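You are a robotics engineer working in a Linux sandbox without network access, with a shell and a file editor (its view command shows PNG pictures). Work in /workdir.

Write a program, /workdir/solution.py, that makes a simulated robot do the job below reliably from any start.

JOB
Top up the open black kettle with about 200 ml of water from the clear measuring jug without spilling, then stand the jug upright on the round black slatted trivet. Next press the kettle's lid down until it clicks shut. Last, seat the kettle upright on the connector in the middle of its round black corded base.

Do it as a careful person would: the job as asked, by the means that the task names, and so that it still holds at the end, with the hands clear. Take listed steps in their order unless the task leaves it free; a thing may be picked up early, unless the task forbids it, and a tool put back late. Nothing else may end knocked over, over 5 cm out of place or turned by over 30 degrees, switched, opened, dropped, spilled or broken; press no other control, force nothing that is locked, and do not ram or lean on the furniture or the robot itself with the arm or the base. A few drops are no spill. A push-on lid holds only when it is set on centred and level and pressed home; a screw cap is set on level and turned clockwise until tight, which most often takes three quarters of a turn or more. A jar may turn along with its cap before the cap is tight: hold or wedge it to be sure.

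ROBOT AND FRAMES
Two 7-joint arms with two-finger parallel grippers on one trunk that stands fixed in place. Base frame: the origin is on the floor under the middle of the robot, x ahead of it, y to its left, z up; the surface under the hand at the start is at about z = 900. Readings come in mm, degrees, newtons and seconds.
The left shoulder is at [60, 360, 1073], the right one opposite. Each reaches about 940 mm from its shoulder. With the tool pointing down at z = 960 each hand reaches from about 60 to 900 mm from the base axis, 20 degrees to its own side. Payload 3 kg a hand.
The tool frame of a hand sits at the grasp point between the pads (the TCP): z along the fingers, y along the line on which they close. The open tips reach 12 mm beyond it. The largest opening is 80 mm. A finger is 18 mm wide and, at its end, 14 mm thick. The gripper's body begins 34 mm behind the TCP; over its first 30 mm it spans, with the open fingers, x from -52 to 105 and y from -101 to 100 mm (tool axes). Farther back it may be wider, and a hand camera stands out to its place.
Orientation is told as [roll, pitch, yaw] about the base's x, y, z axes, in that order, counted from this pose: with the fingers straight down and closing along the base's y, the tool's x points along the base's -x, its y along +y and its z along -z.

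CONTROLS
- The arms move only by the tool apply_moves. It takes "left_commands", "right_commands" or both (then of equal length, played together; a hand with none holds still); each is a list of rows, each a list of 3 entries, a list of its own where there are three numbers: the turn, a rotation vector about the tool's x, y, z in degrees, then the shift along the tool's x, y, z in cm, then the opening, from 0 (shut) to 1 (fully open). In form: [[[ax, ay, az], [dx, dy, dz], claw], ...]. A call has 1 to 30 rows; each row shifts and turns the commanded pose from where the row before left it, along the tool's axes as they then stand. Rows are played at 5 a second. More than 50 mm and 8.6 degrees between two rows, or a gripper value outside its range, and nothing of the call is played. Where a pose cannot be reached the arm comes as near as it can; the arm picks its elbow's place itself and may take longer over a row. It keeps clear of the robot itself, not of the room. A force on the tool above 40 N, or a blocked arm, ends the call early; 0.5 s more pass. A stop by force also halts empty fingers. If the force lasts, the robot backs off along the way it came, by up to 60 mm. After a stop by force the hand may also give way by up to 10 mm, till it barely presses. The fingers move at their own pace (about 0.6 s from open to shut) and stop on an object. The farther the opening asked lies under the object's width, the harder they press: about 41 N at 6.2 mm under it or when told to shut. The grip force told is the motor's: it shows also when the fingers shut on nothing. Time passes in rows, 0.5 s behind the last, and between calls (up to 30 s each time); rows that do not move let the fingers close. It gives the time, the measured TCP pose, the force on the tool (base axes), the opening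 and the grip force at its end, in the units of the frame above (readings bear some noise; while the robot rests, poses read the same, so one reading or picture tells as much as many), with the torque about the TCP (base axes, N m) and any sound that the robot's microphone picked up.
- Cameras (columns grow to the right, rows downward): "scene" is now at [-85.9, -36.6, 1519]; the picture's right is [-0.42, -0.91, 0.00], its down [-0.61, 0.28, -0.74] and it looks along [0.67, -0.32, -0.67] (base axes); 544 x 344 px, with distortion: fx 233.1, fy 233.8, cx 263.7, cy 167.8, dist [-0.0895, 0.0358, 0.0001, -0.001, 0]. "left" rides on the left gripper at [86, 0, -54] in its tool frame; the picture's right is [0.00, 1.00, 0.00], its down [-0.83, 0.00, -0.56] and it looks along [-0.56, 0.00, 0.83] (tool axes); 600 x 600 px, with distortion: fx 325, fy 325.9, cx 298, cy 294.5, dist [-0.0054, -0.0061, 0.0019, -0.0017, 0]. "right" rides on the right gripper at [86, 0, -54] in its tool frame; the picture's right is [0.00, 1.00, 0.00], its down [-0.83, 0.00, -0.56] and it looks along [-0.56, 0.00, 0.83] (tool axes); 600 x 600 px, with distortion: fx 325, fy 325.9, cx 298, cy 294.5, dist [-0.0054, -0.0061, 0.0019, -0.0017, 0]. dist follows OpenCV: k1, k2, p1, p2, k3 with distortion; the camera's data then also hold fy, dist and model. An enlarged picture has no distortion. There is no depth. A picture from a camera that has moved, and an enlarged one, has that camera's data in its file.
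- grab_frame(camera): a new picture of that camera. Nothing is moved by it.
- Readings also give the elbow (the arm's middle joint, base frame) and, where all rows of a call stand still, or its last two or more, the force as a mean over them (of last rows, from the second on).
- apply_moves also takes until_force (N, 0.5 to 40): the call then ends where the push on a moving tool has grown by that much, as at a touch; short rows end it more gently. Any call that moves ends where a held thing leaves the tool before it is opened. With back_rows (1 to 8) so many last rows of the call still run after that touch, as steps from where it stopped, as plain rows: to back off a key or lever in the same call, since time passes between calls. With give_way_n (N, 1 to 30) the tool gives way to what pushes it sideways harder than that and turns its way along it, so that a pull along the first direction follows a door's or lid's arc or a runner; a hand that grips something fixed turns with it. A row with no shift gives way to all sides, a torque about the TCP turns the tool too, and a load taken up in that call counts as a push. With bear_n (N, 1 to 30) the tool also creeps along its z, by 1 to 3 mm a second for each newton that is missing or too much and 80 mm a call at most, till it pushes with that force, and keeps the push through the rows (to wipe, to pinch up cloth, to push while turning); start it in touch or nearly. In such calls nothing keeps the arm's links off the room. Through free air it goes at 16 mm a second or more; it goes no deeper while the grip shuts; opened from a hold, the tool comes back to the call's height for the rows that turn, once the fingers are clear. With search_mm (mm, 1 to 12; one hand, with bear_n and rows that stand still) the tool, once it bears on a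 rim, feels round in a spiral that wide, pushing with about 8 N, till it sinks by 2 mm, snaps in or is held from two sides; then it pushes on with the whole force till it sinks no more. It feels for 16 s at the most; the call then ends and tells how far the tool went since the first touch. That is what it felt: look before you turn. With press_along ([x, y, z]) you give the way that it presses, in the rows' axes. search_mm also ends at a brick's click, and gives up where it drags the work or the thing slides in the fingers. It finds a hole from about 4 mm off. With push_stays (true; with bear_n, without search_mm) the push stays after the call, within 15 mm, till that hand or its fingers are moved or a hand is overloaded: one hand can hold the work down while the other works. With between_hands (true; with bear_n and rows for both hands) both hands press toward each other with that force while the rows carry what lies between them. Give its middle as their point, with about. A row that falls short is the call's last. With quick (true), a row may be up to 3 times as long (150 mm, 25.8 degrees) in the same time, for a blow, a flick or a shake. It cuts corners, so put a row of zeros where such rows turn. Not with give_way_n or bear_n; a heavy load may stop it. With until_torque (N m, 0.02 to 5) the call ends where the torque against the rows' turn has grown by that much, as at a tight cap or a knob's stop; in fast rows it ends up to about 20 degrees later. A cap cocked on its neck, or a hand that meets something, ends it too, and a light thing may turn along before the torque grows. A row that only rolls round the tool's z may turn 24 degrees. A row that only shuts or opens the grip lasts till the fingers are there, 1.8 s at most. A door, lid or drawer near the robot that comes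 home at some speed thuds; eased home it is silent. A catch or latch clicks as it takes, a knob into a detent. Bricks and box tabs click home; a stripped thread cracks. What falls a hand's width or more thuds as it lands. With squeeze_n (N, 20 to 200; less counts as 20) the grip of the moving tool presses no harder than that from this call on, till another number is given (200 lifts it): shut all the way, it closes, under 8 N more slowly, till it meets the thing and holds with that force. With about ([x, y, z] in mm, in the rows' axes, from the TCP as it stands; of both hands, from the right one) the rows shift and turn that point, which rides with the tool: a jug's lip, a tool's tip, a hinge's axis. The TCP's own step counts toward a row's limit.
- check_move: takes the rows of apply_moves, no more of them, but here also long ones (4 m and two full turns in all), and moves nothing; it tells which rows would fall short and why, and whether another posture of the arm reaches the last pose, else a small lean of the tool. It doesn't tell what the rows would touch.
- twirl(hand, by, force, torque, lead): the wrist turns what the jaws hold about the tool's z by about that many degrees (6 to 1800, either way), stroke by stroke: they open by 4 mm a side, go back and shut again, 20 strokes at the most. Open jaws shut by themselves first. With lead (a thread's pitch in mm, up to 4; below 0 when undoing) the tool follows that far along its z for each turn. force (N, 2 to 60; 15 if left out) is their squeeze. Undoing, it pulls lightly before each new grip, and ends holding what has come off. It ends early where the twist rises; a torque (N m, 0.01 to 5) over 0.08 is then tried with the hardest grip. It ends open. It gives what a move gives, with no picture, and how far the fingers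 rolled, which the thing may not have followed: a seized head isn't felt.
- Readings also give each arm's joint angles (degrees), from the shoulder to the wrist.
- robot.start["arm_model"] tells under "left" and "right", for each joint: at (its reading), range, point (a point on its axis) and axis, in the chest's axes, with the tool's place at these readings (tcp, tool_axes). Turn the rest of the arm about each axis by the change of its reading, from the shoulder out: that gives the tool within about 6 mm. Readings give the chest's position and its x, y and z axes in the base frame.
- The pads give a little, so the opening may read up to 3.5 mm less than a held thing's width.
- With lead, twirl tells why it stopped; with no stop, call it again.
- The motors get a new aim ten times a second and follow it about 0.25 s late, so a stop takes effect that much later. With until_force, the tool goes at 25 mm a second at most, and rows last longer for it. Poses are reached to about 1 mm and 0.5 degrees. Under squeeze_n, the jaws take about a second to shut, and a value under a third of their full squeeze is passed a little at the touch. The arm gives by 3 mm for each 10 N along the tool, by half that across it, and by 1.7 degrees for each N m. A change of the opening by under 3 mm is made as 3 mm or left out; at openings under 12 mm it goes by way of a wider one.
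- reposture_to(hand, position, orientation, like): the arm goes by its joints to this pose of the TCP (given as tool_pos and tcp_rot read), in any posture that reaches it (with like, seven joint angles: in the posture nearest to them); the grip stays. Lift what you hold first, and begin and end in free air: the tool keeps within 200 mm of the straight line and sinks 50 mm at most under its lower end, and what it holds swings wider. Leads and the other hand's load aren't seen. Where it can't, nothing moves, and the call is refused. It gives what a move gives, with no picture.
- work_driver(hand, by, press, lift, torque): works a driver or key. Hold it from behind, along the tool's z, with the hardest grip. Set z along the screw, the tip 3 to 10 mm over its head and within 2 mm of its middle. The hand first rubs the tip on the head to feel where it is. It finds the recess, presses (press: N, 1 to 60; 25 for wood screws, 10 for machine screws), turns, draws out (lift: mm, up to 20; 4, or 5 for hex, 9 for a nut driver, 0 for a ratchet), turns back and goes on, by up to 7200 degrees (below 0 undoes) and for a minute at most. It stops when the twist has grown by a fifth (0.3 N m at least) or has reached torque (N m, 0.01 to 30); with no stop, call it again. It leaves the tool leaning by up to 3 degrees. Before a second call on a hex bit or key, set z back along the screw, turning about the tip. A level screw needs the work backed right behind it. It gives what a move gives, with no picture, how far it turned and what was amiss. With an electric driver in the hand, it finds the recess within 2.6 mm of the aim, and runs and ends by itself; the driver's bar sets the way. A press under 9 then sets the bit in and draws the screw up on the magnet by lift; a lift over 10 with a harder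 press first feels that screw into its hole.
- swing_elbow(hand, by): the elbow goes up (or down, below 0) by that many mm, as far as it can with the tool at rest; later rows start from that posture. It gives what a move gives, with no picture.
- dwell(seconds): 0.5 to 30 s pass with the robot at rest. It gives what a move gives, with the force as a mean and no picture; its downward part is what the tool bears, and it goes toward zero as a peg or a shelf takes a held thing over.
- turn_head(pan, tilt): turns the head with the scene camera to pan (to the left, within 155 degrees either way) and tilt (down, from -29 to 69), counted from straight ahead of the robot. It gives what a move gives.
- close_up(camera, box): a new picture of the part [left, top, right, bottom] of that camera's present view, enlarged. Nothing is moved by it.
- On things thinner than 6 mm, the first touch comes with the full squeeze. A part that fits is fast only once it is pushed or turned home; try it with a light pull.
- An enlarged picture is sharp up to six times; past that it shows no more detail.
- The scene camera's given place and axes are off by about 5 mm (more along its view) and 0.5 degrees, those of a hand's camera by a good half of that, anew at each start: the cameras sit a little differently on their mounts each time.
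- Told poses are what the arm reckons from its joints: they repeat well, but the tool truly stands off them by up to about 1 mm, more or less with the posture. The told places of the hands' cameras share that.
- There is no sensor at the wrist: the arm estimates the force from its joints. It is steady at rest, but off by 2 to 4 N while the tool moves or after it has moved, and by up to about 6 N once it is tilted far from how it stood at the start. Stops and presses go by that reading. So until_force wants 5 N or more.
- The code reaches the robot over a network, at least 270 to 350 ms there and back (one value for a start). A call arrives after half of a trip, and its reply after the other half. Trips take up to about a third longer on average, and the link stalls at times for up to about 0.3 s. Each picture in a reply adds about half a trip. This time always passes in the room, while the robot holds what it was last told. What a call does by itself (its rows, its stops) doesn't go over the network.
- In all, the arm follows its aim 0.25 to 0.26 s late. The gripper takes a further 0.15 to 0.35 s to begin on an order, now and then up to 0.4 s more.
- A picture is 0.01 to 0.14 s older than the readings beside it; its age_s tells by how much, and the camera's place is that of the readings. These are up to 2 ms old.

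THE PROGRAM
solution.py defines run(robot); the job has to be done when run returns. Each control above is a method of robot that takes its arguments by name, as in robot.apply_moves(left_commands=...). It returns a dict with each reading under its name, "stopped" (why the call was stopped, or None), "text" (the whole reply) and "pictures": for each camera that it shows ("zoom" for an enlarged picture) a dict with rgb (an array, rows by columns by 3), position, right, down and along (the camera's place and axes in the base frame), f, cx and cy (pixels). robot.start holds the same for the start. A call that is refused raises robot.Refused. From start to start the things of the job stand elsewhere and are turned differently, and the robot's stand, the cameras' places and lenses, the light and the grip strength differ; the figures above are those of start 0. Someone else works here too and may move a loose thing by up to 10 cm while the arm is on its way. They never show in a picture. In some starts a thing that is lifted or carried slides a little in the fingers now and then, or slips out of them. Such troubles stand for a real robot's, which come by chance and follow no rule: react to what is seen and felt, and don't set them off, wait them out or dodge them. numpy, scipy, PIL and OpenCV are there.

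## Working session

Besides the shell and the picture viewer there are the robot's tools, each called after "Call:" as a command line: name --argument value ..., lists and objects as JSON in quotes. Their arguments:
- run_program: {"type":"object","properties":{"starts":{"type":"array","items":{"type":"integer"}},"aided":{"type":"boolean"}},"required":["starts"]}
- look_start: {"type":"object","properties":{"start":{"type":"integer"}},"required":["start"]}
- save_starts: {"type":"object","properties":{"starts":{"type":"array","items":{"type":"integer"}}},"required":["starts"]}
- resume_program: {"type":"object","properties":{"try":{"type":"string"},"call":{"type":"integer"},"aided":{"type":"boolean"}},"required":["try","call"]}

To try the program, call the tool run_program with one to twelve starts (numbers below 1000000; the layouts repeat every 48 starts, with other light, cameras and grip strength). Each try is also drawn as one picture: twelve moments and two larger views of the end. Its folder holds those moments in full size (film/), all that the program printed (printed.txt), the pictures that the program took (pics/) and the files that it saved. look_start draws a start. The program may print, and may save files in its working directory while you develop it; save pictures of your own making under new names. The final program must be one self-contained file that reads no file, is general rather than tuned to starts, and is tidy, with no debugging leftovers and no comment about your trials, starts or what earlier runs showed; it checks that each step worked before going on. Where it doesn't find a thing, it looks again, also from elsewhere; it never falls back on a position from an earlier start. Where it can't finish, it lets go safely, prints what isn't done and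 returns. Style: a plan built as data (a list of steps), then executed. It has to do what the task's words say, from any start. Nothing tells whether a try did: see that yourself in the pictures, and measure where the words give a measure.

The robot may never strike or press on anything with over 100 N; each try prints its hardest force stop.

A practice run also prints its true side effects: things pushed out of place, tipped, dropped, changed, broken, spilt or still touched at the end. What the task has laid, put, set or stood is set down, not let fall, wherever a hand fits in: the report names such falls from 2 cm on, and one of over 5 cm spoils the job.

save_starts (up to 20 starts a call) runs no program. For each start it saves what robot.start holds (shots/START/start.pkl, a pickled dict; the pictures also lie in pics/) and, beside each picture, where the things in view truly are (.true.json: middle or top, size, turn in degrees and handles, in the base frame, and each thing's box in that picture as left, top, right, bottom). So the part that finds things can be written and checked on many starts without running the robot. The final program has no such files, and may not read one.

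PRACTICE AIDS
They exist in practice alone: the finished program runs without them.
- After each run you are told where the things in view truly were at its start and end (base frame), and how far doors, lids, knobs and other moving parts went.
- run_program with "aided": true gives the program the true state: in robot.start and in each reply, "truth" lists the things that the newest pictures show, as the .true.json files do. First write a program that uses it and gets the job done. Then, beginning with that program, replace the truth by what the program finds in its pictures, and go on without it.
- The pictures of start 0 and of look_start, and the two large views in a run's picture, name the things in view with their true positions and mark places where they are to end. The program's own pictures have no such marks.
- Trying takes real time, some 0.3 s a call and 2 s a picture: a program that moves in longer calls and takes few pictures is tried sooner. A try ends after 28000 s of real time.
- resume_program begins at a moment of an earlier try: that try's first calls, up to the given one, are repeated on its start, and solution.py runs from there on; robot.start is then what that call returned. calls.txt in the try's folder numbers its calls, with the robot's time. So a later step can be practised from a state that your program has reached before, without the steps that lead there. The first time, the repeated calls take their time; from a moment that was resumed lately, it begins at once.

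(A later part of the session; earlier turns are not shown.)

Call:
run_program --starts '[1,17,26,34]' --aided true

```text
start 1: the program ran to its end; ended at 121 s after 44 calls; force stops 1, the hardest at 45 N; side effects: none; picture: runs/028_start1/film.png
truly, at the start (base frame, mm): measuring jug middle [404.0, -275.0, 972.0], turned -38.0 degrees; kettle middle [468.0, 178.0, 998.0], turned -111.0 degrees; trivet top [730.0, -194.0, 918.0], turned -109.0 degrees; kettle lid middle [460.0, 157.0, 1156.0], turned to 81.8 degrees (shut 0.0, open 82.0); kettle base top [737.0, 219.0, 917.0], turned -59.0 degrees; tap spout middle [712.0, 640.0, 1172.0], turned to 0.0 degrees (shut 0.0, open 60.0)
truly, at the end (base frame, mm): measuring jug middle [404.0, -275.0, 972.0], turned -38.0 degrees; kettle middle [466.0, 115.0, 998.0], turned 26.0 degrees; trivet top [730.0, -194.0, 918.0], turned -109.0 degrees; kettle lid middle [485.0, 125.0, 1156.0], turned to 81.9 degrees (shut 0.0, open 82.0); kettle base top [737.0, 219.0, 917.0], turned -59.0 degrees; kettle switch middle [530.0, 38.0, 922.0], turned to 0.0 degrees (shut 0.0, open 14.0); kettle base middle [737.0, 219.0, 911.0], turned -109.0 degrees; top drawer unit drawer middle [590.0, -50.0, 777.0], slid to 0.0 (shut 0.0, open 635.0); whisk middle [390.0, -650.0, 926.0], turned 0.0 degrees; slotted turner middle [433.0, -570.0, 916.0], turned 0.0 degrees; egg dish middle [885.0, 10.0, 934.0], turned -90.0 degrees; trivet middle [730.0, -194.0, 909.0], turned -109.0 degrees; lid middle [980.0, 130.0, 1031.0], turned -78.0 degrees; right zone key middle [574.0, -650.0, 905.0], slid to -0.0 (shut 0.0, open 2.0)
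truly, parts that move: kettle lid turns from 0 (shut) to 82 (open) degrees: 81.8 at the start, 81.8 to 82 on the way, 81.9 at the end; tap spout turns from 0 (shut) to 60 (open) degrees: 0 at the start, 0 to 0 on the way, 0 at the end; hob power key slides from 0 (shut) to 2 (open) mm: -0 at the start, -0 to -0 on the way, -0 at the end; kettle switch turns from 0 (shut) to 14 (open) degrees: 0 at the start, 0 to 0 on the way, 0 at the end; top drawer unit drawer slides from 0 (shut) to 635 (open) mm: 0 at the start, 0 to 0 on the way, 0 at the end; minus key slides from 0 (shut) to 2 (open) mm: -0 at the start, -0 to -0 on the way, -0 at the end; plus key slides from 0 (shut) to 2 (open) mm: -0 at the start, -0 to -0 on the way, -0 at the end; right zone key slides from 0 (shut) to 2 (open) mm: -0 at the start, -0 to -0 on the way, -0 at the end
Trouble while trying to pour 200 ml from the jug into the kettle: the left hand was stopped: stopped in row 20 (left hand): the force on the tool passed its limit at 45 N (the readings are from after the stop); the commanded pose is now the measured one.
Trouble while trying to pour 200 ml from the jug into the kettle: the left hand fell short.
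Trouble while trying to pour 200 ml from the jug into the kettle: the left hand fell short.
Trouble while trying to pour 200 ml from the jug into the kettle: the left hand fell short.
Trouble while trying to let go safely: the left hand fell short.
Not done: pour 200 ml from the jug into the kettle; stand the jug on the trivet; press the kettle's lid shut; seat the kettle on its base; ref.

start 17: the program ran to its end; ended at 345 s after 145 calls; force stops 0; side effects: none; picture: runs/028_start17/film.png
truly, at the start (base frame, mm): measuring jug middle [398.0, -232.0, 972.0], turned -120.0 degrees; kettle middle [341.0, 59.0, 998.0], turned 137.0 degrees; trivet top [626.0, 5.0, 918.0], turned -163.0 degrees; kettle lid middle [325.0, 74.0, 1156.0], turned to 81.8 degrees (shut 0.0, open 82.0); kettle base top [868.0, 410.0, 923.0], turned 139.0 degrees
truly, at the end (base frame, mm): measuring jug middle [635.0, -8.0, 990.0], turned -52.0 degrees; kettle middle [842.0, 399.0, 1019.0], turned -138.0 degrees; kettle lid middle [860.0, 422.0, 1119.0], turned to -0.0 degrees (shut 0.0, open 82.0); tap spout middle [662.0, 640.0, 1172.0], turned to 0.0 degrees (shut 0.0, open 60.0); whisk middle [340.0, -650.0, 926.0], turned 0.0 degrees; slotted turner middle [383.0, -570.0, 916.0], turned 0.0 degrees; right zone key middle [524.0, -650.0, 905.0], slid to -0.0 (shut 0.0, open 2.0); left zone key middle [524.0, -540.0, 905.0], slid to -0.0 (shut 0.0, open 2.0)
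truly, parts that move: kettle lid turns from 0 (shut) to 82 (open) degrees: 81.8 at the start, -0 to 81.8 on the way, -0 at the end; hob power key slides from 0 (shut) to 2 (open) mm: -0 at the start, -0 to -0 on the way, -0 at the end; minus key slides from 0 (shut) to 2 (open) mm: -0 at the start, -0 to -0 on the way, -0 at the end; plus key slides from 0 (shut) to 2 (open) mm: -0 at the start, -0 to -0 on the way, -0 at the end; left zone key slides from 0 (shut) to 2 (open) mm: -0 at the start, -0 to -0 on the way, -0 at the end; right zone key slides from 0 (shut) to 2 (open) mm: -0 at the start, -0 to -0 on the way, -0 at the end; top drawer unit drawer slides from 0 (shut) to 635 (open) mm: 0 at the start, 0 to 0 on the way, 0 at the end; kettle switch turns from 0 (shut) to 14 (open) degrees: 0 at the start, 0 to 0 on the way, 0 at the end
Poured about 202 ml.
Trouble while trying to take the hands clear: no free way for the left arm.
Done.

start 26: the program ran to its end; ended at 624 s after 289 calls; force stops 0; side effects: none; picture: runs/028_start26/film.png
truly, at the start (base frame, mm): measuring jug middle [393.0, -302.0, 972.0], turned 103.0 degrees; kettle middle [522.0, 84.0, 998.0], turned -75.0 degrees; trivet top [661.0, -187.0, 918.0], turned -124.0 degrees; kettle lid middle [528.0, 63.0, 1156.0], turned to 81.8 degrees (shut 0.0, open 82.0); kettle base top [933.0, 326.0, 906.0], turned -45.0 degrees
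truly, at the end (base frame, mm): measuring jug middle [647.0, -189.0, 990.0], turned -174.0 degrees; kettle middle [491.0, 109.0, 998.0], turned -79.0 degrees; kettle lid middle [486.0, 137.0, 1099.0], turned to -0.0 degrees (shut 0.0, open 82.0); kettle base top [932.0, 336.0, 906.0], turned -47.0 degrees; tap spout middle [712.0, 590.0, 1172.0], turned to 0.0 degrees (shut 0.0, open 60.0); slotted turner middle [433.0, -620.0, 916.0], turned 0.0 degrees; whisk middle [390.0, -700.0, 926.0], turned 0.0 degrees; left zone key middle [574.0, -590.0, 905.0], slid to -0.0 (shut 0.0, open 2.0)
truly, parts that move: kettle lid turns from 0 (shut) to 82 (open) degrees: 81.8 at the start, -0 to 81.8 on the way, -0 at the end; kettle switch turns from 0 (shut) to 14 (open) degrees: 0 at the start, 0 to 0 on the way, 0 at the end; top drawer unit drawer slides from 0 (shut) to 635 (open) mm: 0 at the start, 0 to 0 on the way, 0 at the end; hob power key slides from 0 (shut) to 2 (open) mm: -0 at the start, -0 to -0 on the way, -0 at the end; minus key slides from 0 (shut) to 2 (open) mm: -0 at the start, -0 to -0 on the way, -0 at the end; right zone key slides from 0 (shut) to 2 (open) mm: -0 at the start, -0 to -0 on the way, -0 at the end; plus key slides from 0 (shut) to 2 (open) mm: -0 at the start, -0 to -0 on the way, -0 at the end; tap spout turns from 0 (shut) to 60 (open) degrees: 0 at the start, 0 to 0 on the way, 0 at the end
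Poured about 202 ml.
Trouble while trying to seat the kettle on its base: something is in the way under the kettle.
Trouble while trying to seat the kettle on its base: something is in the way under the kettle.
Trouble while trying to seat the kettle on its base: something is in the way under the kettle.
Trouble while trying to seat the kettle on its base: something is in the way under the kettle.
Not done: seat the kettle on its base; ref.

start 34: the program ran to its end; ended at 461 s after 198 calls; force stops 0; side effects: none; picture: runs/028_start34/film.png
truly, at the start (base frame, mm): measuring jug middle [323.0, -388.0, 972.0], turned 136.0 degrees; kettle middle [303.0, -79.0, 998.0], turned -120.0 degrees; trivet top [656.0, -262.0, 918.0], turned 0.0 degrees; kettle lid middle [293.0, -98.0, 1156.0], turned to 81.8 degrees (shut 0.0, open 82.0); kettle base top [719.0, 286.0, 920.0], turned -124.0 degrees
truly, at the end (base frame, mm): measuring jug middle [658.0, -247.0, 990.0], turned 85.0 degrees; kettle middle [684.0, 266.0, 1016.0], turned -152.0 degrees; kettle lid middle [705.0, 276.0, 1118.0], turned to -0.0 degrees (shut 0.0, open 82.0); tap spout middle [612.0, 590.0, 1172.0], turned to 0.0 degrees (shut 0.0, open 60.0); slotted turner middle [333.0, -620.0, 916.0], turned 0.0 degrees; whisk middle [290.0, -700.0, 926.0], turned 0.0 degrees; left zone key middle [474.0, -590.0, 905.0], slid to -0.0 (shut 0.0, open 2.0); right zone key middle [474.0, -700.0, 905.0], slid to -0.0 (shut 0.0, open 2.0); plus key middle [474.0, -525.0, 905.0], slid to -0.0 (shut 0.0, open 2.0); minus key middle [474.0, -485.0, 905.0], slid to -0.0 (shut 0.0, open 2.0); hob power key middle [474.0, -440.0, 905.0], slid to -0.0 (shut 0.0, open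 2.0)
truly, parts that move: kettle lid turns from 0 (shut) to 82 (open) degrees: 81.8 at the start, -0 to 81.8 on the way, -0 at the end; plus key slides from 0 (shut) to 2 (open) mm: -0 at the start, -0 to -0 on the way, -0 at the end; minus key slides from 0 (shut) to 2 (open) mm: -0 at the start, -0 to -0 on the way, -0 at the end; hob power key slides from 0 (shut) to 2 (open) mm: -0 at the start, -0 to -0 on the way, -0 at the end; left zone key slides from 0 (shut) to 2 (open) mm: -0 at the start, -0 to -0 on the way, -0 at the end; right zone key slides from 0 (shut) to 2 (open) mm: -0 at the start, -0 to -0 on the way, -0 at the end; top pan drawer unit pan drawer slides from 0 (shut) to 635 (open) mm: 0 at the start, 0 to 0 on the way, 0 at the end; top drawer unit drawer slides from 0 (shut) to 635 (open) mm: 0 at the start, 0 to 0 on the way, 0 at the end
Poured about 198 ml.
Trouble while trying to take the hands clear: no free way for the left arm.
Done.
```

```bash
cd /workdir; ls; wc -l src/*.py; cat sm.sh lg.sh build.sh; ./sm.sh 028 170 | head -150
```

```text
V.py
__pycache__
bh.py
bj.py
bk.py
build.sh
bundle.py
bw.py
crop.py
dev
dv.py
ed.py
fing0.py
fing1.py
fing2.py
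fitc.py
hobs.json
hobs.py
koff.py
lg.sh
mont.py
old
pics
runs
shots
shp.py
sm.sh
solution.py
src
start0
tab.py
taps.json
tcan.py
tdbg.py
tdbg2.py
th.py
tk.py
toff.out
toff.py
tplan.py
truths.py
ts.py
tside.py
tside2.py
tstage.py
tstat.py
tv1.py
tv2.py
v
why.py
   96 src/a_geom.py
  216 src/b_arm.py
  203 src/c_things.py
  343 src/d_vision.py
  100 src/e_robot.py
  327 src/f_job.py
  151 src/g_steps.py
   25 src/x1.py
   27 src/x2.py
   79 src/z_debug.py
   14 src/z_ref.py
 1581 total
#!/bin/sh
# short log
for f in /workdir/runs/$1*/log.txt; do echo "## $f"; grep -E 'REFEREE|water|TROUBLE|slid|seated|let go|took|  ! (apply|refused)|^end|stays.*False' $f | grep -v -E 'heard: click|as much as was asked|let go  F' | cut -c1-${2:-150}; done
#!/bin/sh
grep -v '^     #' /workdir/runs/$1*/log.txt | cut -c1-${2:-170}
#!/bin/sh
cd /workdir; cat src/a_geom.py src/b_arm.py src/c_things.py src/d_vision.py src/e_robot.py src/f_job.py src/g_steps.py "$@" > solution.py; python3 -m py_compile solution.py
## /workdir/runs/028_start1/log.txt
REFEREE ['295 0.25', '293 0.27']
  took kettle 24.5 43.0 F [3.3, -1.0, -10.9]
   ! apply_moves stopped in row 20 (left hand): the force on the tool passed its limit at 45 N (the readings are from after the stop); the commanded pose is now the measu
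TROUBLE the left hand was stopped: stopped in row 20 (left hand): the force on the tool passed its limit at 45 N (the readings are from after the stop); the commanded pos
  let go [438.2 123.7 900.9   7.7  -0.4] F [3.9, -2.4, -7.7] call 36
   ! apply_moves stopped in row 4 (left hand): the arm was blocked; the commanded pose is now the measured one ['left hand out of reach, approached as far as the arm can:
   ! apply_moves stopped in row 2 (left hand): the arm was blocked (forearm on something outside); the commanded pose is now the measured one ['left hand out of reach, ap
   ! apply_moves None ['left hand out of reach, approached as far as the arm can: row 1 (row 1: the arm is stretched; short by 12.0 mm and 0.0 degrees)']
   ! apply_moves None ['left hand out of reach, approached as far as the arm can: row 1 (row 1: the arm is stretched; short by 12.0 mm and 0.0 degrees)']
end t 121.0
## /workdir/runs/028_start17/log.txt
REFEREE ['269 0.19', '279 0.26']
  water 261 0.39 in 170..600
  took jug 22.0 22.8 F [2.6, -1.0, -5.7]
  water 52 0.41 in 0..291
  let go [626.3   2.4 919.7 -52.5  -0.3] F [4.2, -0.7, 3.1] call 64
  took kettle 25.7 23.0 F [0.4, -2.3, -11.1]
  let go [ 868.6  408.1  923.7 -138.8   -1.3] F [-1.2, -2.4, -6.6] call 109
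  seated [ 870.1  416.4  923.3 -137.9   -0.6] lean 3.3 0.66 390 base [867.6 407.3] true [ 865.4  420.1  916.  -138.     3. ] [868. 410. 916.   0.   0.]
REFEREE ['54 0.17', '63 0.20']
TROUBLE no free way for the left arm call 126
end t 345.1
## /workdir/runs/028_start26/log.txt
REFEREE ['281 0.22', '293 0.22']
  water 287 0.34 in 170..600
  took jug 21.9 26.8 F [2.2, -1.9, -5.4]
  water 86 0.30 in 0..317
  let go [ 663.3 -187.3  918.1 -174.    -0.6] F [-1.5, -0.8, 1.8] call 62
  took kettle 25.1 27.1 F [1.0, 2.5, -9.7]
TROUBLE something is in the way under the kettle call 115
  let go [512.9 116.5 900.  -87.5  -0.4] F [2.1, 1.3, -4.8] call 124
  took kettle 26.7 26.6 F [1.3, 1.9, -9.3]
TROUBLE something is in the way under the kettle call 167
  let go [494.6 130.5 900.9 -75.1  -0.5] F [1.9, 1.1, -6.0] call 176
  took kettle 25.1 26.8 F [1.7, 2.6, -9.9]
TROUBLE something is in the way under the kettle call 219
  let go [491.8 133.4 900.7 -98.7  -0.6] F [1.2, 0.1, -5.9] call 228
  took kettle 24.8 27.0 F [3.0, 1.9, -8.7]
TROUBLE something is in the way under the kettle call 272
  let go [487.1 137.6 900.2 -80.6  -0.4] F [1.6, 0.5, -5.7] call 281
end t 624.1
## /workdir/runs/028_start34/log.txt
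REFEREE ['293 0.23', '287 0.20']
  took jug 22.0 25.6 F [-0.3, 0.3, -3.3]
  let go [ 380.4 -281.1  901.5   53.8   -0.4] F [-2.2, 3.4, 3.6] call 27
  slid ('jug', 'right', [78.0, 0.0, 129.0], [0.0, 0.0, -1.0], 'ease 1.1 cost 0.6', [380.0, -280.0, 960.0, 54.0, 0.0]) to [ 380. -280.  900.   54.    0.] is [ 380.9 -279.5
  water 281 0.38 in 170..600
  took jug 22.0 26.1 F [-0.3, 0.3, -5.1]
  water 84 0.39 in 0..311
  let go [ 656.2 -263.4  918.8   84.5   -0.5] F [-0.1, -2.0, 7.7] call 80
  took kettle 24.0 25.5 F [3.3, 0.4, -6.6]
  let go [401.1  51.7 903.3  99.5  -0.2] F [5.5, 3.8, 15.1] call 136
  slid ('kettle', 'left', [110.0, 0.0, 173.0], [-0.4, 0.0, -0.9], 'ease 13.3 cost 1.2', [396.0, 75.0, 954.0, 100.0, 0.0]) to [400.   50.  900.   99.6   0. ] is [399.   52
  took kettle 24.8 26.2 F [1.0, 0.4, -10.2]
  let go [ 717.   284.5  921.4 -152.5   -4.2] F [3.9, -0.9, -5.3] call 169
  seated [ 716.1  285.6  923.  -151.4   -3.4] lean 3.5 0.77 507 base [717.5 285.3] true [ 711.8  280.8  912.  -152.     3. ] [719. 286. 915.   0.   0.]
REFEREE ['106 0.20', '97 0.17']
TROUBLE no free way for the left arm call 187
end t 461.1
```

```bash
cd /workdir; cat src/f_job.py
```

```text
# ---------------------------------------------------------------- the job

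Approach = namedtuple("Approach", "name hand grip route")
REST = np.array([-40.0, -25, 0, 110, 0, 95, 0])
SURVEYS = [{"right": (340, -290, 1400), "left": (370, 150, 1430)},
           {"right": (400, -150, 1420), "left": (500, 330, 1420)},
           {"right": (330, -420, 1380), "left": (430, 40, 1440)}]
STEEP, SLANTING = (55, 70, 85), (28, 42, 56)
DISCS = tuple(SEATS)
ROOMY = 4


def worth(approach):
    return approach.route.ease - approach.route.cost


def slid_to(slide):
    return pose_at(slide.route.ways[2][-1])


class Job:
    """What is known of the scene, and the moves that the steps are made of."""

    def __init__(self, robot):
        self.body = Body(robot)
        self.mounts, self.things = {}, {}
        self.hob = None
        self.in_use = ["kettle", "jug", "trivet", "base"]
        self.lid_open = True
        self.hand = self.held = self.taken = self.grip = None
        self.first_fill = None

    # Looking

    def view(self, hand):
        picture = self.body.call("grab_frame", camera=hand)["pictures"][hand]
        if hand not in self.mounts:
            self.mounts[hand] = true_mount([picture, self.body.robot.start["pictures"][hand]], self.body.width(hand))
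        view = View(picture, self.mounts[hand])
        view.hide([carry(self.body.tool(hand), solid) for solid in hand_solids(self.body.width(hand))])
        view.hide_balls(self.arm(OTHER[hand]))
        return view

    def view_past_load(self, hand):
        view = self.view(hand)
        view.hide(shape_in(self.load(), self.shape(self.held)).get("solids", []))
        return view

    def shape(self, name):
        return SHAPES[name if name != "kettle" else "open kettle" if self.lid_open else "shut kettle"]

    def fits(self, name, views, anywhere=False):
        """Fits of a thing, the likeliest first, on the whole worktop or round where it was last seen."""
        shape, leeway = self.shape(name), LEEWAY[name]
        if anywhere:
            fits = search(shape, leeway, views, *(WORKTOP + self.hob[:2]), COUNTER)
        else:
            was = self.things[name]
            unmoved = settle(shape, leeway, was, views)
            fits = sorted([unmoved, *search(shape, leeway, views, was[:2, 3] - 120, was[:2, 3] + 120, was[2, 3])],
                          key=lambda fit: merit(fit) + 0.1 * (fit is unmoved), reverse=True)
        return [(t, share, count) for t, share, count in fits
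                if (t[0, 3] < self.hob[0] or t[1, 3] > self.hob[1])
                and (name not in DISCS or (stripes_on(t, views) > 0.06) == (name == "trivet"))]

    def find(self, name, views, anywhere=False):
        """Notes where a thing stands, if it is surely seen."""
        sure = [t for t, share, count in self.fits(name, views, anywhere) if share > 0.65 and count > 40]
        if sure:
            self.things[name] = sure[0]
        return bool(sure)

    def survey(self):
        """Finds the hob, as the kitchen's landmark, and the things in use from high above, from one place after another."""
        missing = list(self.in_use)
        for places in SURVEYS:
            for hand, place in places.items():
                room, now = self.room(hand, self.arm(OTHER[hand])), self.body.joints(hand)
                goals = room.postures(pose(place, about(1, 12) @ TOOL_DOWN))
                self.body.take_posture(room, *sorted(goals, key=lambda q: np.linalg.norm(q - now))[:3])
            views = [self.view(hand) for hand in places]
            if self.hob is None:
                hob, share, _ = search(SHAPES["hob"], LEEWAY["hob"], views, (340, -600), (760, -100), COUNTER)[0]
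                self.hob = hob[:3, 3] if share > 0.6 else None
            if self.hob is not None:
                missing = [name for name in missing
                           if not (name in self.things and self.find(name, views) or self.find(name, views, True))]
            if not missing:
                return
        raise Trouble("not found: " + ", ".join(missing))

    def watch(self, hand, name, slopes, clear_of=NO_BALLS, screen=NO_BALLS):
        """Takes a hand to where its camera has a good view of a thing."""
        other = self.arm(OTHER[hand])
        room = self.room(hand, np.vstack([other + [0, 0, 0, 50], clear_of]))
        height = {"jug": 100, "kettle": 130}.get(name, 20)
        lookouts = room.lookouts(self.body.joints(hand), name, carry(self.things[name], ring(80, height, 8)),
                                 [330, 450, 620], slopes, screen if len(screen) else other)
        if not self.body.take_posture(self.room(hand, other), *lookouts[:10]):
            self.rest(hand)

    def look_at(self, name):
        """Finds a thing anew, from close by, or else from above."""
        hand = "left" if self.things[name][1, 3] > -50 else "right"
        self.watch(hand, name, STEEP)
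        if not self.find(name, [self.view(hand)]):
            self.survey()

    def confirm(self, name, hands):
        """Makes sure that a thing still stands where it was seen. Returns the views that it went by."""
        views = [self.view(hand) for hand in hands]
        for t, share, _ in self.fits(name, views)[:1]:
            if share > 0.4 and apart(t, self.things[name]) < 18:
                self.things[name] = t
                return views
        raise Trouble(f"the {name} is not where it was")

    def stays(self, name):
        """Whether the thing that the load is meant for shows no sign of having been moved. If it was, notes where to."""
        views, was = [self.view_past_load(OTHER[self.hand])], self.things[name]
        t, share, count = refine(self.shape(name), was, views, [4, 4, 0, 0, 0, 0 if name in DISCS else 2])
        if share > 0.7 and count > 60 and apart(t, was) > 7:
            self.things[name] = t
        elif share < 0.5 and count > 25 and not self.find(name, views) and share < 0.25:
            raise Trouble(f"the {name} is not where it was")
        return apart(was, self.things[name]) < 7

    def feel_grip(self):
        """Measures how the held thing lies in the fingers. Returns the holding hand's view."""
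        views = [self.view(hand) for hand in ([self.hand] if self.held == "jug" else [self.hand, OTHER[self.hand]])]
        tool = self.body.tool(self.hand)
        t, share = in_hand(self.shape(self.held), PLAY[self.held], self.taken, self.grip, tool, views)
        if share < 0.25 or not self.body.grips(self.hand):
            raise Trouble(f"the {self.held} is not in the hand")
        self.grip = np.linalg.inv(t) @ tool
        return views[0]

    # Planning

    def arm(self, hand):
        return swept_by(hand, self.body.joints(hand)[None])

    def room(self, hand, other_arm=NO_BALLS, things=None):
        things = things or {name: t for name, t in self.things.items() if name != self.held}
        if self.held and self.hand != hand:
            things = {**things, self.held: self.load()}
        return Room(hand, room_posts(things, self.lid_open), room_blocks(self.hob), other_arm)

    def load(self):
        return self.body.tool(self.hand) @ np.linalg.inv(self.grip)

    def approaches(self, name, hands, grips, legs_for, lift, things):
        """Hands, grips and routes to take a thing and go on by the legs for that grip, the best first."""
        found = []
        for hand in hands:
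            room = self.room(hand, things=things)
            for grip in grips:
                first = backed(place_of(things[name]), grip, REACH_IN)
                found += [Approach(name, hand, grip, route)
                          for route in routes(room, room.postures(pose_at(first) @ grip, [name]), first,
                                              taking_legs(name, grip, lift) + legs_for(grip))]
        return sorted(found, key=worth, reverse=True)

    def for_pouring(self, things):
        return self.approaches("jug", ["right"], POURING_GRIPS, lambda grip: pouring_legs(things, swivelled(grip, 12)),
                               HOVER, things)

    def for_standing(self, things):
        return self.approaches("jug", list(OTHER), SLIDING_GRIPS["jug"], lambda grip: trivet_legs(things, grip), HOVER, things)

    def for_seating(self, things):
        return self.approaches("kettle", ["left"], CARRYING_GRIPS, lambda grip: seating_legs(things, grip), HOVER, things)

    def slides(self, name):
        """A few different ways to slide a thing toward where it is handy."""
        def legs_for(grip):
            return sliding_legs(name, grip, lambda p: ways_to_handy(name, self.hob, p), lambda p: awkwardness(name, self.hob, p))

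        chosen = []
        for slide in self.approaches(name, list(OTHER), SLIDING_GRIPS[name], legs_for, 0, self.things):
            if all(apart(slid_to(slide), slid_to(other)) > 50 for other in chosen):
                chosen.append(slide)
        return chosen[:8]

    def arrange(self, names, approaches_for):
        """Slides things about, if need be, until there is a roomy approach. Returns the approaches that there are then."""
        def ease(approaches):
            return min(approaches[0].route.ease, ROOMY + 2) if approaches else 0

        def promise(slide):
            before, after = self.things[slide.name], slid_to(slide)
            gain = awkwardness(slide.name, self.hob, place_of(before)) - awkwardness(slide.name, self.hob, place_of(after))
            return 10 * (ease(approaches_for({**self.things, slide.name: after})) - ease(now)) + gain + slide.route.ease / 2

        now = approaches_for(self.things)
        for _ in range(5):
            if ease(now) > ROOMY:
                break
            slides = [slide for name in names for slide in self.slides(name)]
            promises = [promise(slide) for slide in slides]
            if max(promises, default=0) < 10:
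                break
            self.slide(slides[np.argmax(promises)])
            now = approaches_for(self.things)
        return now

    # Moving

    def rest(self, hand):
        if not self.body.take_posture(self.room(hand, self.arm(OTHER[hand])), REST, REST + [25, 15, 0, 0, 0, 0, 0]):
            raise Trouble(f"no free way for the {hand} arm")

    def make_way(self, hand, swept):
        """Gets the other arm out of the way of this one."""
        if gap_to_balls(self.arm(OTHER[hand]), swept) < 50:
            self.rest(OTHER[hand])

    def go(self, hand, route, legs):
        """Brings an arm to the start of a route, with the other one clear of its first legs."""
        self.make_way(hand, swept_by(hand, np.vstack(route.trail[:legs + 1])))
        for in_the_way in (OTHER[hand], hand, None):
            if self.body.take_posture(self.room(hand, self.arm(OTHER[hand])), route.trail[0][0]):
                return
            if in_the_way:
                self.rest(in_the_way)
        raise Trouble(f"no free way for the {hand} arm")

    def reach(self, approaches):
        """Brings an open hand before a thing's handle, and has a last look at the thing. Returns that hand's view."""
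        if not approaches:
            raise Trouble("it is out of reach")
        name, hand, grip, route = approaches[0]
        self.body.set_claw(hand, 0.7)
        self.go(hand, route, 2)
        if name == "kettle":
            self.watch(OTHER[hand], name, SLANTING, swept_by(hand, np.vstack(route.trail[:3])))
        views = self.confirm(name, [hand, OTHER[hand]] if name == "kettle" else [hand])
        self.hand, self.taken, self.grip = hand, grip, grip
        return views[0]

    def take(self, name, lift):
        """Grips the thing that the hand has reached for, and lifts it a little."""
        place = place_of(self.things[name])
        self.body.follow(self.hand, self.grip, [backed(place, self.grip, REACH_IN - 10), place], 15)
        self.body.set_claw(self.hand, 0.0)
        if not self.body.grips(self.hand):
            raise Trouble(f"the fingers missed the {name}'s handle")
        self.held = name
        self.body.follow(self.hand, self.grip, [moved(place, lift * UP)], 8)

    def plan(self, legs):
        """The route with the load that suits all the legs, or at least the first two."""
        room, q = self.room(self.hand), self.body.joints(self.hand)
        slack = 12 - room.ease(q, legs[0].touching, self.held, legs[0].load)
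        for count in (len(legs), 2):
            for route in routes(room, [q], place_of(self.load()), legs[:count], -4, slack):
                return route
        raise Trouble(f"no free way with the {self.held}")

    def advance(self, legs):
        """Follows the first of the legs."""
        route = self.plan(legs)
        self.make_way(self.hand, swept_by(self.hand, np.vstack(route.trail[:3]), legs[0].load))
        self.body.follow(self.hand, self.grip, [place_of(self.load()), *route.ways[0]], 15)

    def bring(self, legs_for, goal):
        """Brings the load to another thing, which the free hand watches, as it may be moved meanwhile."""
        for _ in range(4):
            legs = legs_for(self.things, self.grip)
            trail = self.plan(legs).trail
            self.watch(OTHER[self.hand], goal, SLANTING,
                       swept_by(self.hand, np.vstack(trail[:3]), legs[0].load) + [0, 0, 0, 20],
                       swept_by(self.hand, trail[1][-1:], legs[0].load))
            if self.stays(goal):
                self.advance(legs_for(self.things, self.grip))
                if self.stays(goal):
                    return
        raise Trouble(f"the {goal} does not stay in its place")

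    def set_down(self, seat):
        """Lowers the load, square to a seat, until that bears its weight, and lets go."""
        for height in (24, 14):
            self.feel_grip()
            place = np.r_[seat[:3, 3], place_of(self.load())[3], 0]
            seated = seat @ pose([0, 0, 0], about(2, place[3] - place_of(seat)[3]))
            self.body.follow(self.hand, np.linalg.inv(pose_at(place)) @ seated @ self.grip, [moved(place, height * UP)], 8)
        self.body.shift(self.hand, -(height + SETTLING[self.held]) * UP, 1.5, until_force=13)
        if self.load()[2, 3] > seat[2, 3] + 6:
            self.body.shift(self.hand, 30 * UP, 5)
            raise Trouble(f"something is in the way under the {self.held}")
        self.things[self.held] = seated
        self.let_go()

    def let_go(self):
        """Opens the fingers and draws them back. Until that has worked, the hand counts as engaged."""
        self.held = None
        self.body.set_claw(self.hand, 0.7)
        self.body.shift(self.hand, -REACH_IN * self.body.tool(self.hand)[:3, 2])
        self.hand = None

    def slide(self, approach):
        """Slides a thing over the counter, with its handle raised a little."""
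        name, (start,), (goal,) = approach.name, *approach.route.ways[1:3]
        self.reach([approach])
        self.take(name, 4)
        self.advance(sliding_legs(name, self.grip, lambda p: [[np.r_[goal[:2], p[2], p[3] + goal[3] - start[3], 0]]]))
        self.put_down()
        self.look_at(name)

    def put_down(self):
        """Lets a thing that is hardly off the counter sink onto it, and lets go."""
        place = place_of(self.load()) * [1, 1, 0, 1, 0] + self.things[self.held][2, 3] * np.r_[UP, 0, 0]
        self.body.follow(self.hand, self.grip, [place], 3)
        self.things[self.held] = pose_at(place)
        self.let_go()

    def free_hands(self):
        """Puts what is held back where it was taken from."""
        if self.held and self.body.grips(self.hand):
            home = self.things[self.held]
            if self.load()[2, 3] > home[2, 3] + 10:
                self.advance(placing_legs(self.held, home[:3, 3], self.grip, DISCS))
                self.set_down(home)
            else:
                self.put_down()
        if self.hand:
            self.let_go()
```

```bash
cd /workdir; cat src/a_geom.py src/b_arm.py
```

```text
"""Top up the kettle from the jug, stand the jug on the trivet, shut the lid, seat the kettle.

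Lengths are in mm, angles in degrees, volumes in ml. A pose is a 4x4 matrix in the base frame.
A place is (x, y, z, yaw, tilt): a thing's own x points to its handle, and tilt lowers its spout.
"""
import itertools
import math
from collections import namedtuple

import cv2
import numpy as np
from scipy.spatial.distance import cdist
from scipy.spatial.transform import Rotation

COUNTER = 900.0
UP = np.array([0.0, 0.0, 1.0])
TOOL_DOWN = np.diag([-1.0, 1.0, -1.0])


class Trouble(Exception):
    """A step did not work out."""


# ---------------------------------------------------------------- geometry

def unit(v):
    return np.asarray(v, float) / np.linalg.norm(v, axis=-1, keepdims=True)


def wrap(angle):
    return (angle + 180.0) % 360.0 - 180.0


def heading(angle):
    a = np.radians(angle)
    return np.stack([np.cos(a), np.sin(a), 0 * a], -1)


def bearing(v):
    return math.degrees(math.atan2(v[1], v[0]))


def about(axis, angle):
    """Rotation matrices about the x, y or z axis (0, 1, 2), for one angle or an array of them."""
    a = np.radians(angle)
    i, j = (axis + 1) % 3, (axis + 2) % 3
    r = np.zeros(np.shape(a) + (3, 3))
    r[..., axis, axis] = 1
    r[..., i, i] = r[..., j, j] = np.cos(a)
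    r[..., j, i] = np.sin(a)
    r[..., i, j] = -r[..., j, i]
    return r


def pose(position, rotation=np.eye(3)):
    t = np.zeros(np.broadcast_shapes(np.shape(position)[:-1], rotation.shape[:-2]) + (4, 4))
    t[..., :3, :3], t[..., :3, 3], t[..., 3, 3] = rotation, position, 1
    return t


def pose_at(place):
    place = np.asarray(place, float)
    return pose(place[..., :3], about(2, place[..., 3]) @ about(1, -place[..., 4]))


def place_of(t):
    return np.r_[t[:3, 3], bearing(t[:3, 0]), math.degrees(math.asin(t[2, 0]))]


def moved(place, by):
    return np.r_[place[:3] + by, place[3:]]


def carry(t, points):
    """Points given in the frame t, in the frame that t is given in."""
    return points @ np.swapaxes(t[..., :3, :3], -1, -2) + t[..., None, :3, 3]


def grid(*axes):
    return np.stack(np.meshgrid(*axes), -1).reshape(-1, len(axes)).astype(float)


def turn_between(a, b):
    return Rotation.from_matrix(a[:3, :3].T @ b[:3, :3]).as_rotvec(degrees=True)


def apart(a, b):
    """How far two poses of a thing differ, at its middle or toward its handle."""
    points = np.array([[0.0, 0, 0], [80, 0, 0]])
    return np.linalg.norm(carry(a, points) - carry(b, points), axis=1).max()


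def lean(t):
    return math.degrees(math.acos(min(1.0, t[2, 2])))


# ---------------------------------------------------------------- the arms
# The model is the right arm's; the left arm is its mirror image.

JOINT_LOW = np.array([-164.0, -99, -164, 6, -164, -33, -209])
JOINT_HIGH = np.array([164.0, 99, 164, 174, 164, 179, 119])
SHOULDER = np.array([60.0, -360, 1073])
UPPER_ARM = np.array([82.5, 0, 316])
FOREARM = np.array([-82.5, 0, 384])
WRIST = np.array([-88.0, 0, 207])
MIRROR = {"right": np.ones(3), "left": np.array([1.0, -1, 1])}
OTHER = {"right": "left", "left": "right"}
CAMERA_MOUNT = pose([86, 0, -54], np.array([[0, -0.8275, -0.5615], [1, 0, 0], [0, -0.5615, 0.8275]]))
# Balls (x, y, z, radius) round the hand, in the tool frame.
HAND_BALLS = np.array([[0, -62, -66, 44], [0, 0, -66, 44], [0, 62, -66, 44], [80, 0, -66, 36],
                       [0, -36, -8, 22], [0, 36, -8, 22]], float)
SHOULDER_BALLS = np.array([[*SHOULDER * side, 130] for side in MIRROR.values()])
NO_BALLS = np.zeros((0, 4))


def mirrored(hand, t):
    m = np.r_[MIRROR[hand], 1]
    return t * m[:, None] * m


def links(q):
    """The axes of the seven links and the places of elbow, wrist and TCP."""
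    axes = [about(2, q[..., 0])]
    for i in range(1, 7):
        axes.append(axes[-1] @ about(1 if i % 2 else 2, q[..., i]))
    elbow = SHOULDER + axes[2] @ UPPER_ARM
    wrist = elbow + axes[3] @ FOREARM
    return axes, elbow, wrist, wrist + axes[5] @ WRIST


def tool_at(hand, q):
    axes, _, _, tcp = links(q)
    return mirrored(hand, pose(tcp, axes[6]))


def step_toward(hand, q, tools):
    """One least-motion step of the joints toward tool poses, as the robot makes it, and the gap it had."""
    tools = mirrored(hand, tools)
    axes, elbow, wrist, tcp = links(q)
    spin = np.stack([axes[i][..., 1 if i % 2 else 2] for i in range(7)], 1)
    arms = tcp[:, None] - np.stack([SHOULDER + 0 * tcp] * 3 + [elbow, wrist, wrist, tcp], 1)
    jacobian = np.concatenate([np.cross(spin, arms) / 1000, spin], 2)
    turn = np.cross(axes[6], tools[..., :3, :3], axis=-2).sum(-1) / 2
    gap = np.concatenate([(tools[..., :3, 3] - tcp) / 1000, turn], 1)
    pull = np.linalg.solve(np.swapaxes(jacobian, 1, 2) @ jacobian + 1e-5 * np.eye(6), gap[..., None])
    return q + np.degrees(jacobian @ pull)[..., 0], 1000 * np.linalg.norm(gap, axis=1)


def solve(hand, q, tools):
    """Postures at the tool poses, found from the guesses q, and which of them got there."""
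    for _ in range(24):
        reached, gap = step_toward(hand, q, tools)
        step = reached - q
        q = q + step * (25 / np.maximum(abs(step).max(1, keepdims=True), 25))
        q = q.clip(JOINT_LOW + 3, JOINT_HIGH - 3)
    return q, (gap < 0.5) & (abs(tool_at(hand, q) - tools)[:, :3, :3].max((1, 2)) < 0.05)


def random_postures(count):
    return np.random.default_rng(0).uniform([-130, -70, -130, 50, -140, 0, -195], [130, 70, 130, 160, 140, 165, 105],
                                            (count, 7))


def balls_in(t, balls):
    centres = carry(t, balls[:, :3])
    return np.concatenate([centres, np.broadcast_to(balls[:, 3:], centres.shape[:-1] + (1,))], -1)


def arm_balls(hand, q):
    """Balls round the links, and the tool pose."""
    axes, elbow, wrist, tcp = links(q)
    upper, lower = SHOULDER + 316 * axes[2][..., 2], wrist - 384 * axes[3][..., 2]
    flange = tcp - 207 * axes[6][..., 2]
    centres = np.stack([(SHOULDER + upper) / 2, (upper + elbow) / 2, elbow, 0.75 * lower + 0.25 * wrist,
                        (lower + wrist) / 2, 0.25 * lower + 0.75 * wrist, wrist, flange,
                        tcp - 130 * axes[6][..., 2]], -2) * MIRROR[hand]
    radii = np.broadcast_to([70.0, 75, 90, 65, 75, 90, 90, 70, 55], centres.shape[:-1])
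    return np.concatenate([centres, radii[..., None]], -1), mirrored(hand, pose(tcp, axes[6]))


def gap_to_posts(balls, posts):
    """Least distance from balls to upright cylinders (x, y, top, radius)."""
    d = balls[..., None, :3] - posts[:, :3]
    side = np.hypot(d[..., 0], d[..., 1]) - posts[:, 3]
    outside = np.hypot(np.maximum(side, 0), np.maximum(d[..., 2], 0))
    return (outside - balls[..., 3:]).min((-1, -2), initial=999)


def gap_to_balls(balls, others):
    d = cdist(balls.reshape(-1, 4)[:, :3], others[:, :3]) - others[:, 3]
    return (d.min(1, initial=999).reshape(balls.shape[:-1]) - balls[..., 3]).min(-1)


def gap_to_blocks(balls, blocks):
    d = np.maximum(blocks[:, 0] - balls[..., None, :3], balls[..., None, :3] - blocks[:, 1])
    return (np.sqrt((np.maximum(d, 0) ** 2).sum(-1)) - balls[..., 3:]).min((-1, -2), initial=999)


class Room:
    """What one arm has to keep clear of: the things as posts by name, fixed blocks, and the other arm's balls."""

    def __init__(self, hand, posts, blocks, other_arm=NO_BALLS):
        self.hand, self.posts, self.blocks, self.other_arm = hand, posts, blocks, other_arm

    def posts_but(self, *names):
        return np.vstack([NO_BALLS] + [posts for name, posts in self.posts.items() if name not in names])

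    def ease(self, q, touching=(), held=None, load=NO_BALLS):
        """How much room postures leave, at the joints' limits and round the arm: under 0 there is none."""
        arm, tool = arm_balls(self.hand, q)
        hand = balls_in(tool, np.vstack([HAND_BALLS, load]))
        both = np.concatenate([arm, hand], -2)
        gap = np.minimum.reduce([
            gap_to_posts(arm, self.posts_but(held)) - 10,
            gap_to_posts(hand, self.posts_but(held, *touching)),
            gap_to_blocks(both, self.blocks),
            gap_to_balls(both, self.other_arm) - 20,
            gap_to_balls(hand, SHOULDER_BALLS),
            (arm[..., 2] - arm[..., 3]).min(-1) - COUNTER - 20,
            (hand[..., 2] - hand[..., 3])[..., :len(HAND_BALLS)].min(-1) - COUNTER])
        joints = np.minimum(q - JOINT_LOW, JOINT_HIGH - q).min(-1) - 3
        return np.minimum.reduce([gap / 2, joints, q[..., 3] - 28])

    def postures(self, tool, touching=(), count=24):
        """A spread of postures that reach a tool pose and have room."""
        q, there = solve(self.hand, random_postures(300), tool)
        q = q[there]
        ease = self.ease(q, touching=touching)
        chosen = []
        for i in np.argsort(-ease):
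            if ease[i] > 0 and all(abs(q[i] - other).max() > 9 for other in chosen):
                chosen.append(q[i])
        return chosen[:count]

    def lookouts(self, start, name, outline, distances, slopes, screen):
        """Roomy postures from which the camera sees a thing's outline past the screening balls, the handiest first."""
        distance, slope, turn, roll = grid(distances, slopes, range(0, 360, 20), range(0, 360, 45)).T
        axes = about(2, turn) @ about(1, 90 + slope) @ about(2, roll)
        eyes = outline.mean(0) - distance[:, None] * axes[:, :, 2]
        rays = (eyes[:, None] + np.linspace(0.1, 0.95, 12)[:, None, None, None] * (outline - eyes[:, None])).transpose(1, 2, 0, 3)
        rays = np.insert(rays, 3, 10, -1)
        hidden = (np.minimum(gap_to_posts(rays, self.posts_but(name)), gap_to_balls(rays, screen)) < 0).mean(1)
        tools = np.tile(pose(eyes, axes @ about(0, -10)) @ np.linalg.inv(CAMERA_MOUNT), (3, 1, 1))
        q, there = solve(self.hand, np.repeat([start, *random_postures(2)], len(eyes), 0), tools)
        q, cost = q[there], np.tile(600 * hidden + 0.5 * distance, 3)[there]
        ease = self.ease(q)
        cost += np.linalg.norm(q - start, axis=1) - 8 * np.minimum(ease, 20)
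        return [q[i] for i in np.argsort(cost) if ease[i] > 8]

    def path(self, start, goal):
        """Postures that lead from one posture to another in straight joint moves, or None."""
        spread = random_postures(300)
        share = np.linspace(0, 1, 30)[:, None, None]
        around = (spread - spread.mean(0)) * 0.3
        for vias in (goal[None], np.vstack([(start + goal) / 2 + around, start + around / 2, goal + around / 2, spread])):
            q = np.concatenate([start + share * (vias - start), vias + share * (goal - vias)])
            ease = self.ease(q)
            from_ends = [ease[i] - 2 + 0.2 * np.linalg.norm(q - q[i], axis=-1) for i in (0, -1)]
            vias = vias[(ease >= np.minimum(np.minimum(*from_ends), 8)).all(0)]
            if len(vias):
                length = np.linalg.norm(vias - start, axis=1) + np.linalg.norm(vias - goal, axis=1)
                return [vias[length.argmin()], goal]
        return None


# On a leg the tool rides at `grip` on a frame, for which ways(place) lists the ways on from a place.
# A route's trail holds its start posture and then the postures passed on each leg.
Leg = namedtuple("Leg", "ways grip held touching load price")
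Route = namedtuple("Route", "ease cost trail place ways")


def routes(room, starts, first, legs, least=0, slack=0, width=30):
    """Start postures and way points, leg by leg, the roomiest first. Some slack may be given for the first steps."""
    beam = [Route(20.0, 0.0, [q[None]], first, []) for q in starts]
    for leg in legs:
        trials = [(route, np.vstack([route.place, *way])) for route in beam for way in leg.ways(route.place)]
        if not trials:
            return []
        ease, q = np.array([r.ease for r, _ in trials]), np.array([r.trail[-1][-1] for r, _ in trials])
        points = np.array([way for _, way in trials])
        cost = np.array([r.cost for r, _ in trials]) + leg.price(points[:, -1])
        alive, trail = np.arange(len(trials)), [q.copy()]
        for start, span in zip(points.swapaxes(0, 1), np.diff(points, axis=1).swapaxes(0, 1)):
            steps = np.ceil(np.maximum(np.linalg.norm(span[:, :3], axis=1) / 45, abs(span[:, 3:]).max(1) / 9))
            for i in range(1, int(steps.max()) + 1):
                go = alive[steps[alive] >= i]
                if not len(go):
                    break
                tools = pose_at(start[go] + span[go] * (i / steps[go])[:, None]) @ leg.grip
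                reached = step_toward(room.hand, q[go], tools)[0]
                reached, gap = step_toward(room.hand, reached, tools)
                jump = abs(reached - q[go]).max(1)
                slack = max(slack - 3, 0)
                here = room.ease(reached, leg.touching, leg.held, leg.load) + slack
                ease[go] = np.minimum.reduce([ease[go], here, 40 - gap, 45 - jump])
                cost[go] += jump / 150
                q[go] = reached
                trail.append(q.copy())
                alive = alive[ease[alive] > least]
        trail = np.array(trail)
        beam = [Route(ease[i], cost[i], trials[i][0].trail + [trail[:, i]], points[i, -1],
                      trials[i][0].ways + [points[i, 1:]]) for i in alive[np.argsort((cost - ease)[alive])[:width]]]
    return beam


def swept_by(hand, postures, load=NO_BALLS):
    """Balls round all that an arm passes through."""
    arm, tool = arm_balls(hand, postures)
    balls = np.concatenate([arm, balls_in(tool, np.vstack([HAND_BALLS, load]))], -2).reshape(-1, 4)
    return balls[np.unique(np.round(balls / [60, 60, 60, 30]), axis=0, return_index=True)[1]]
```

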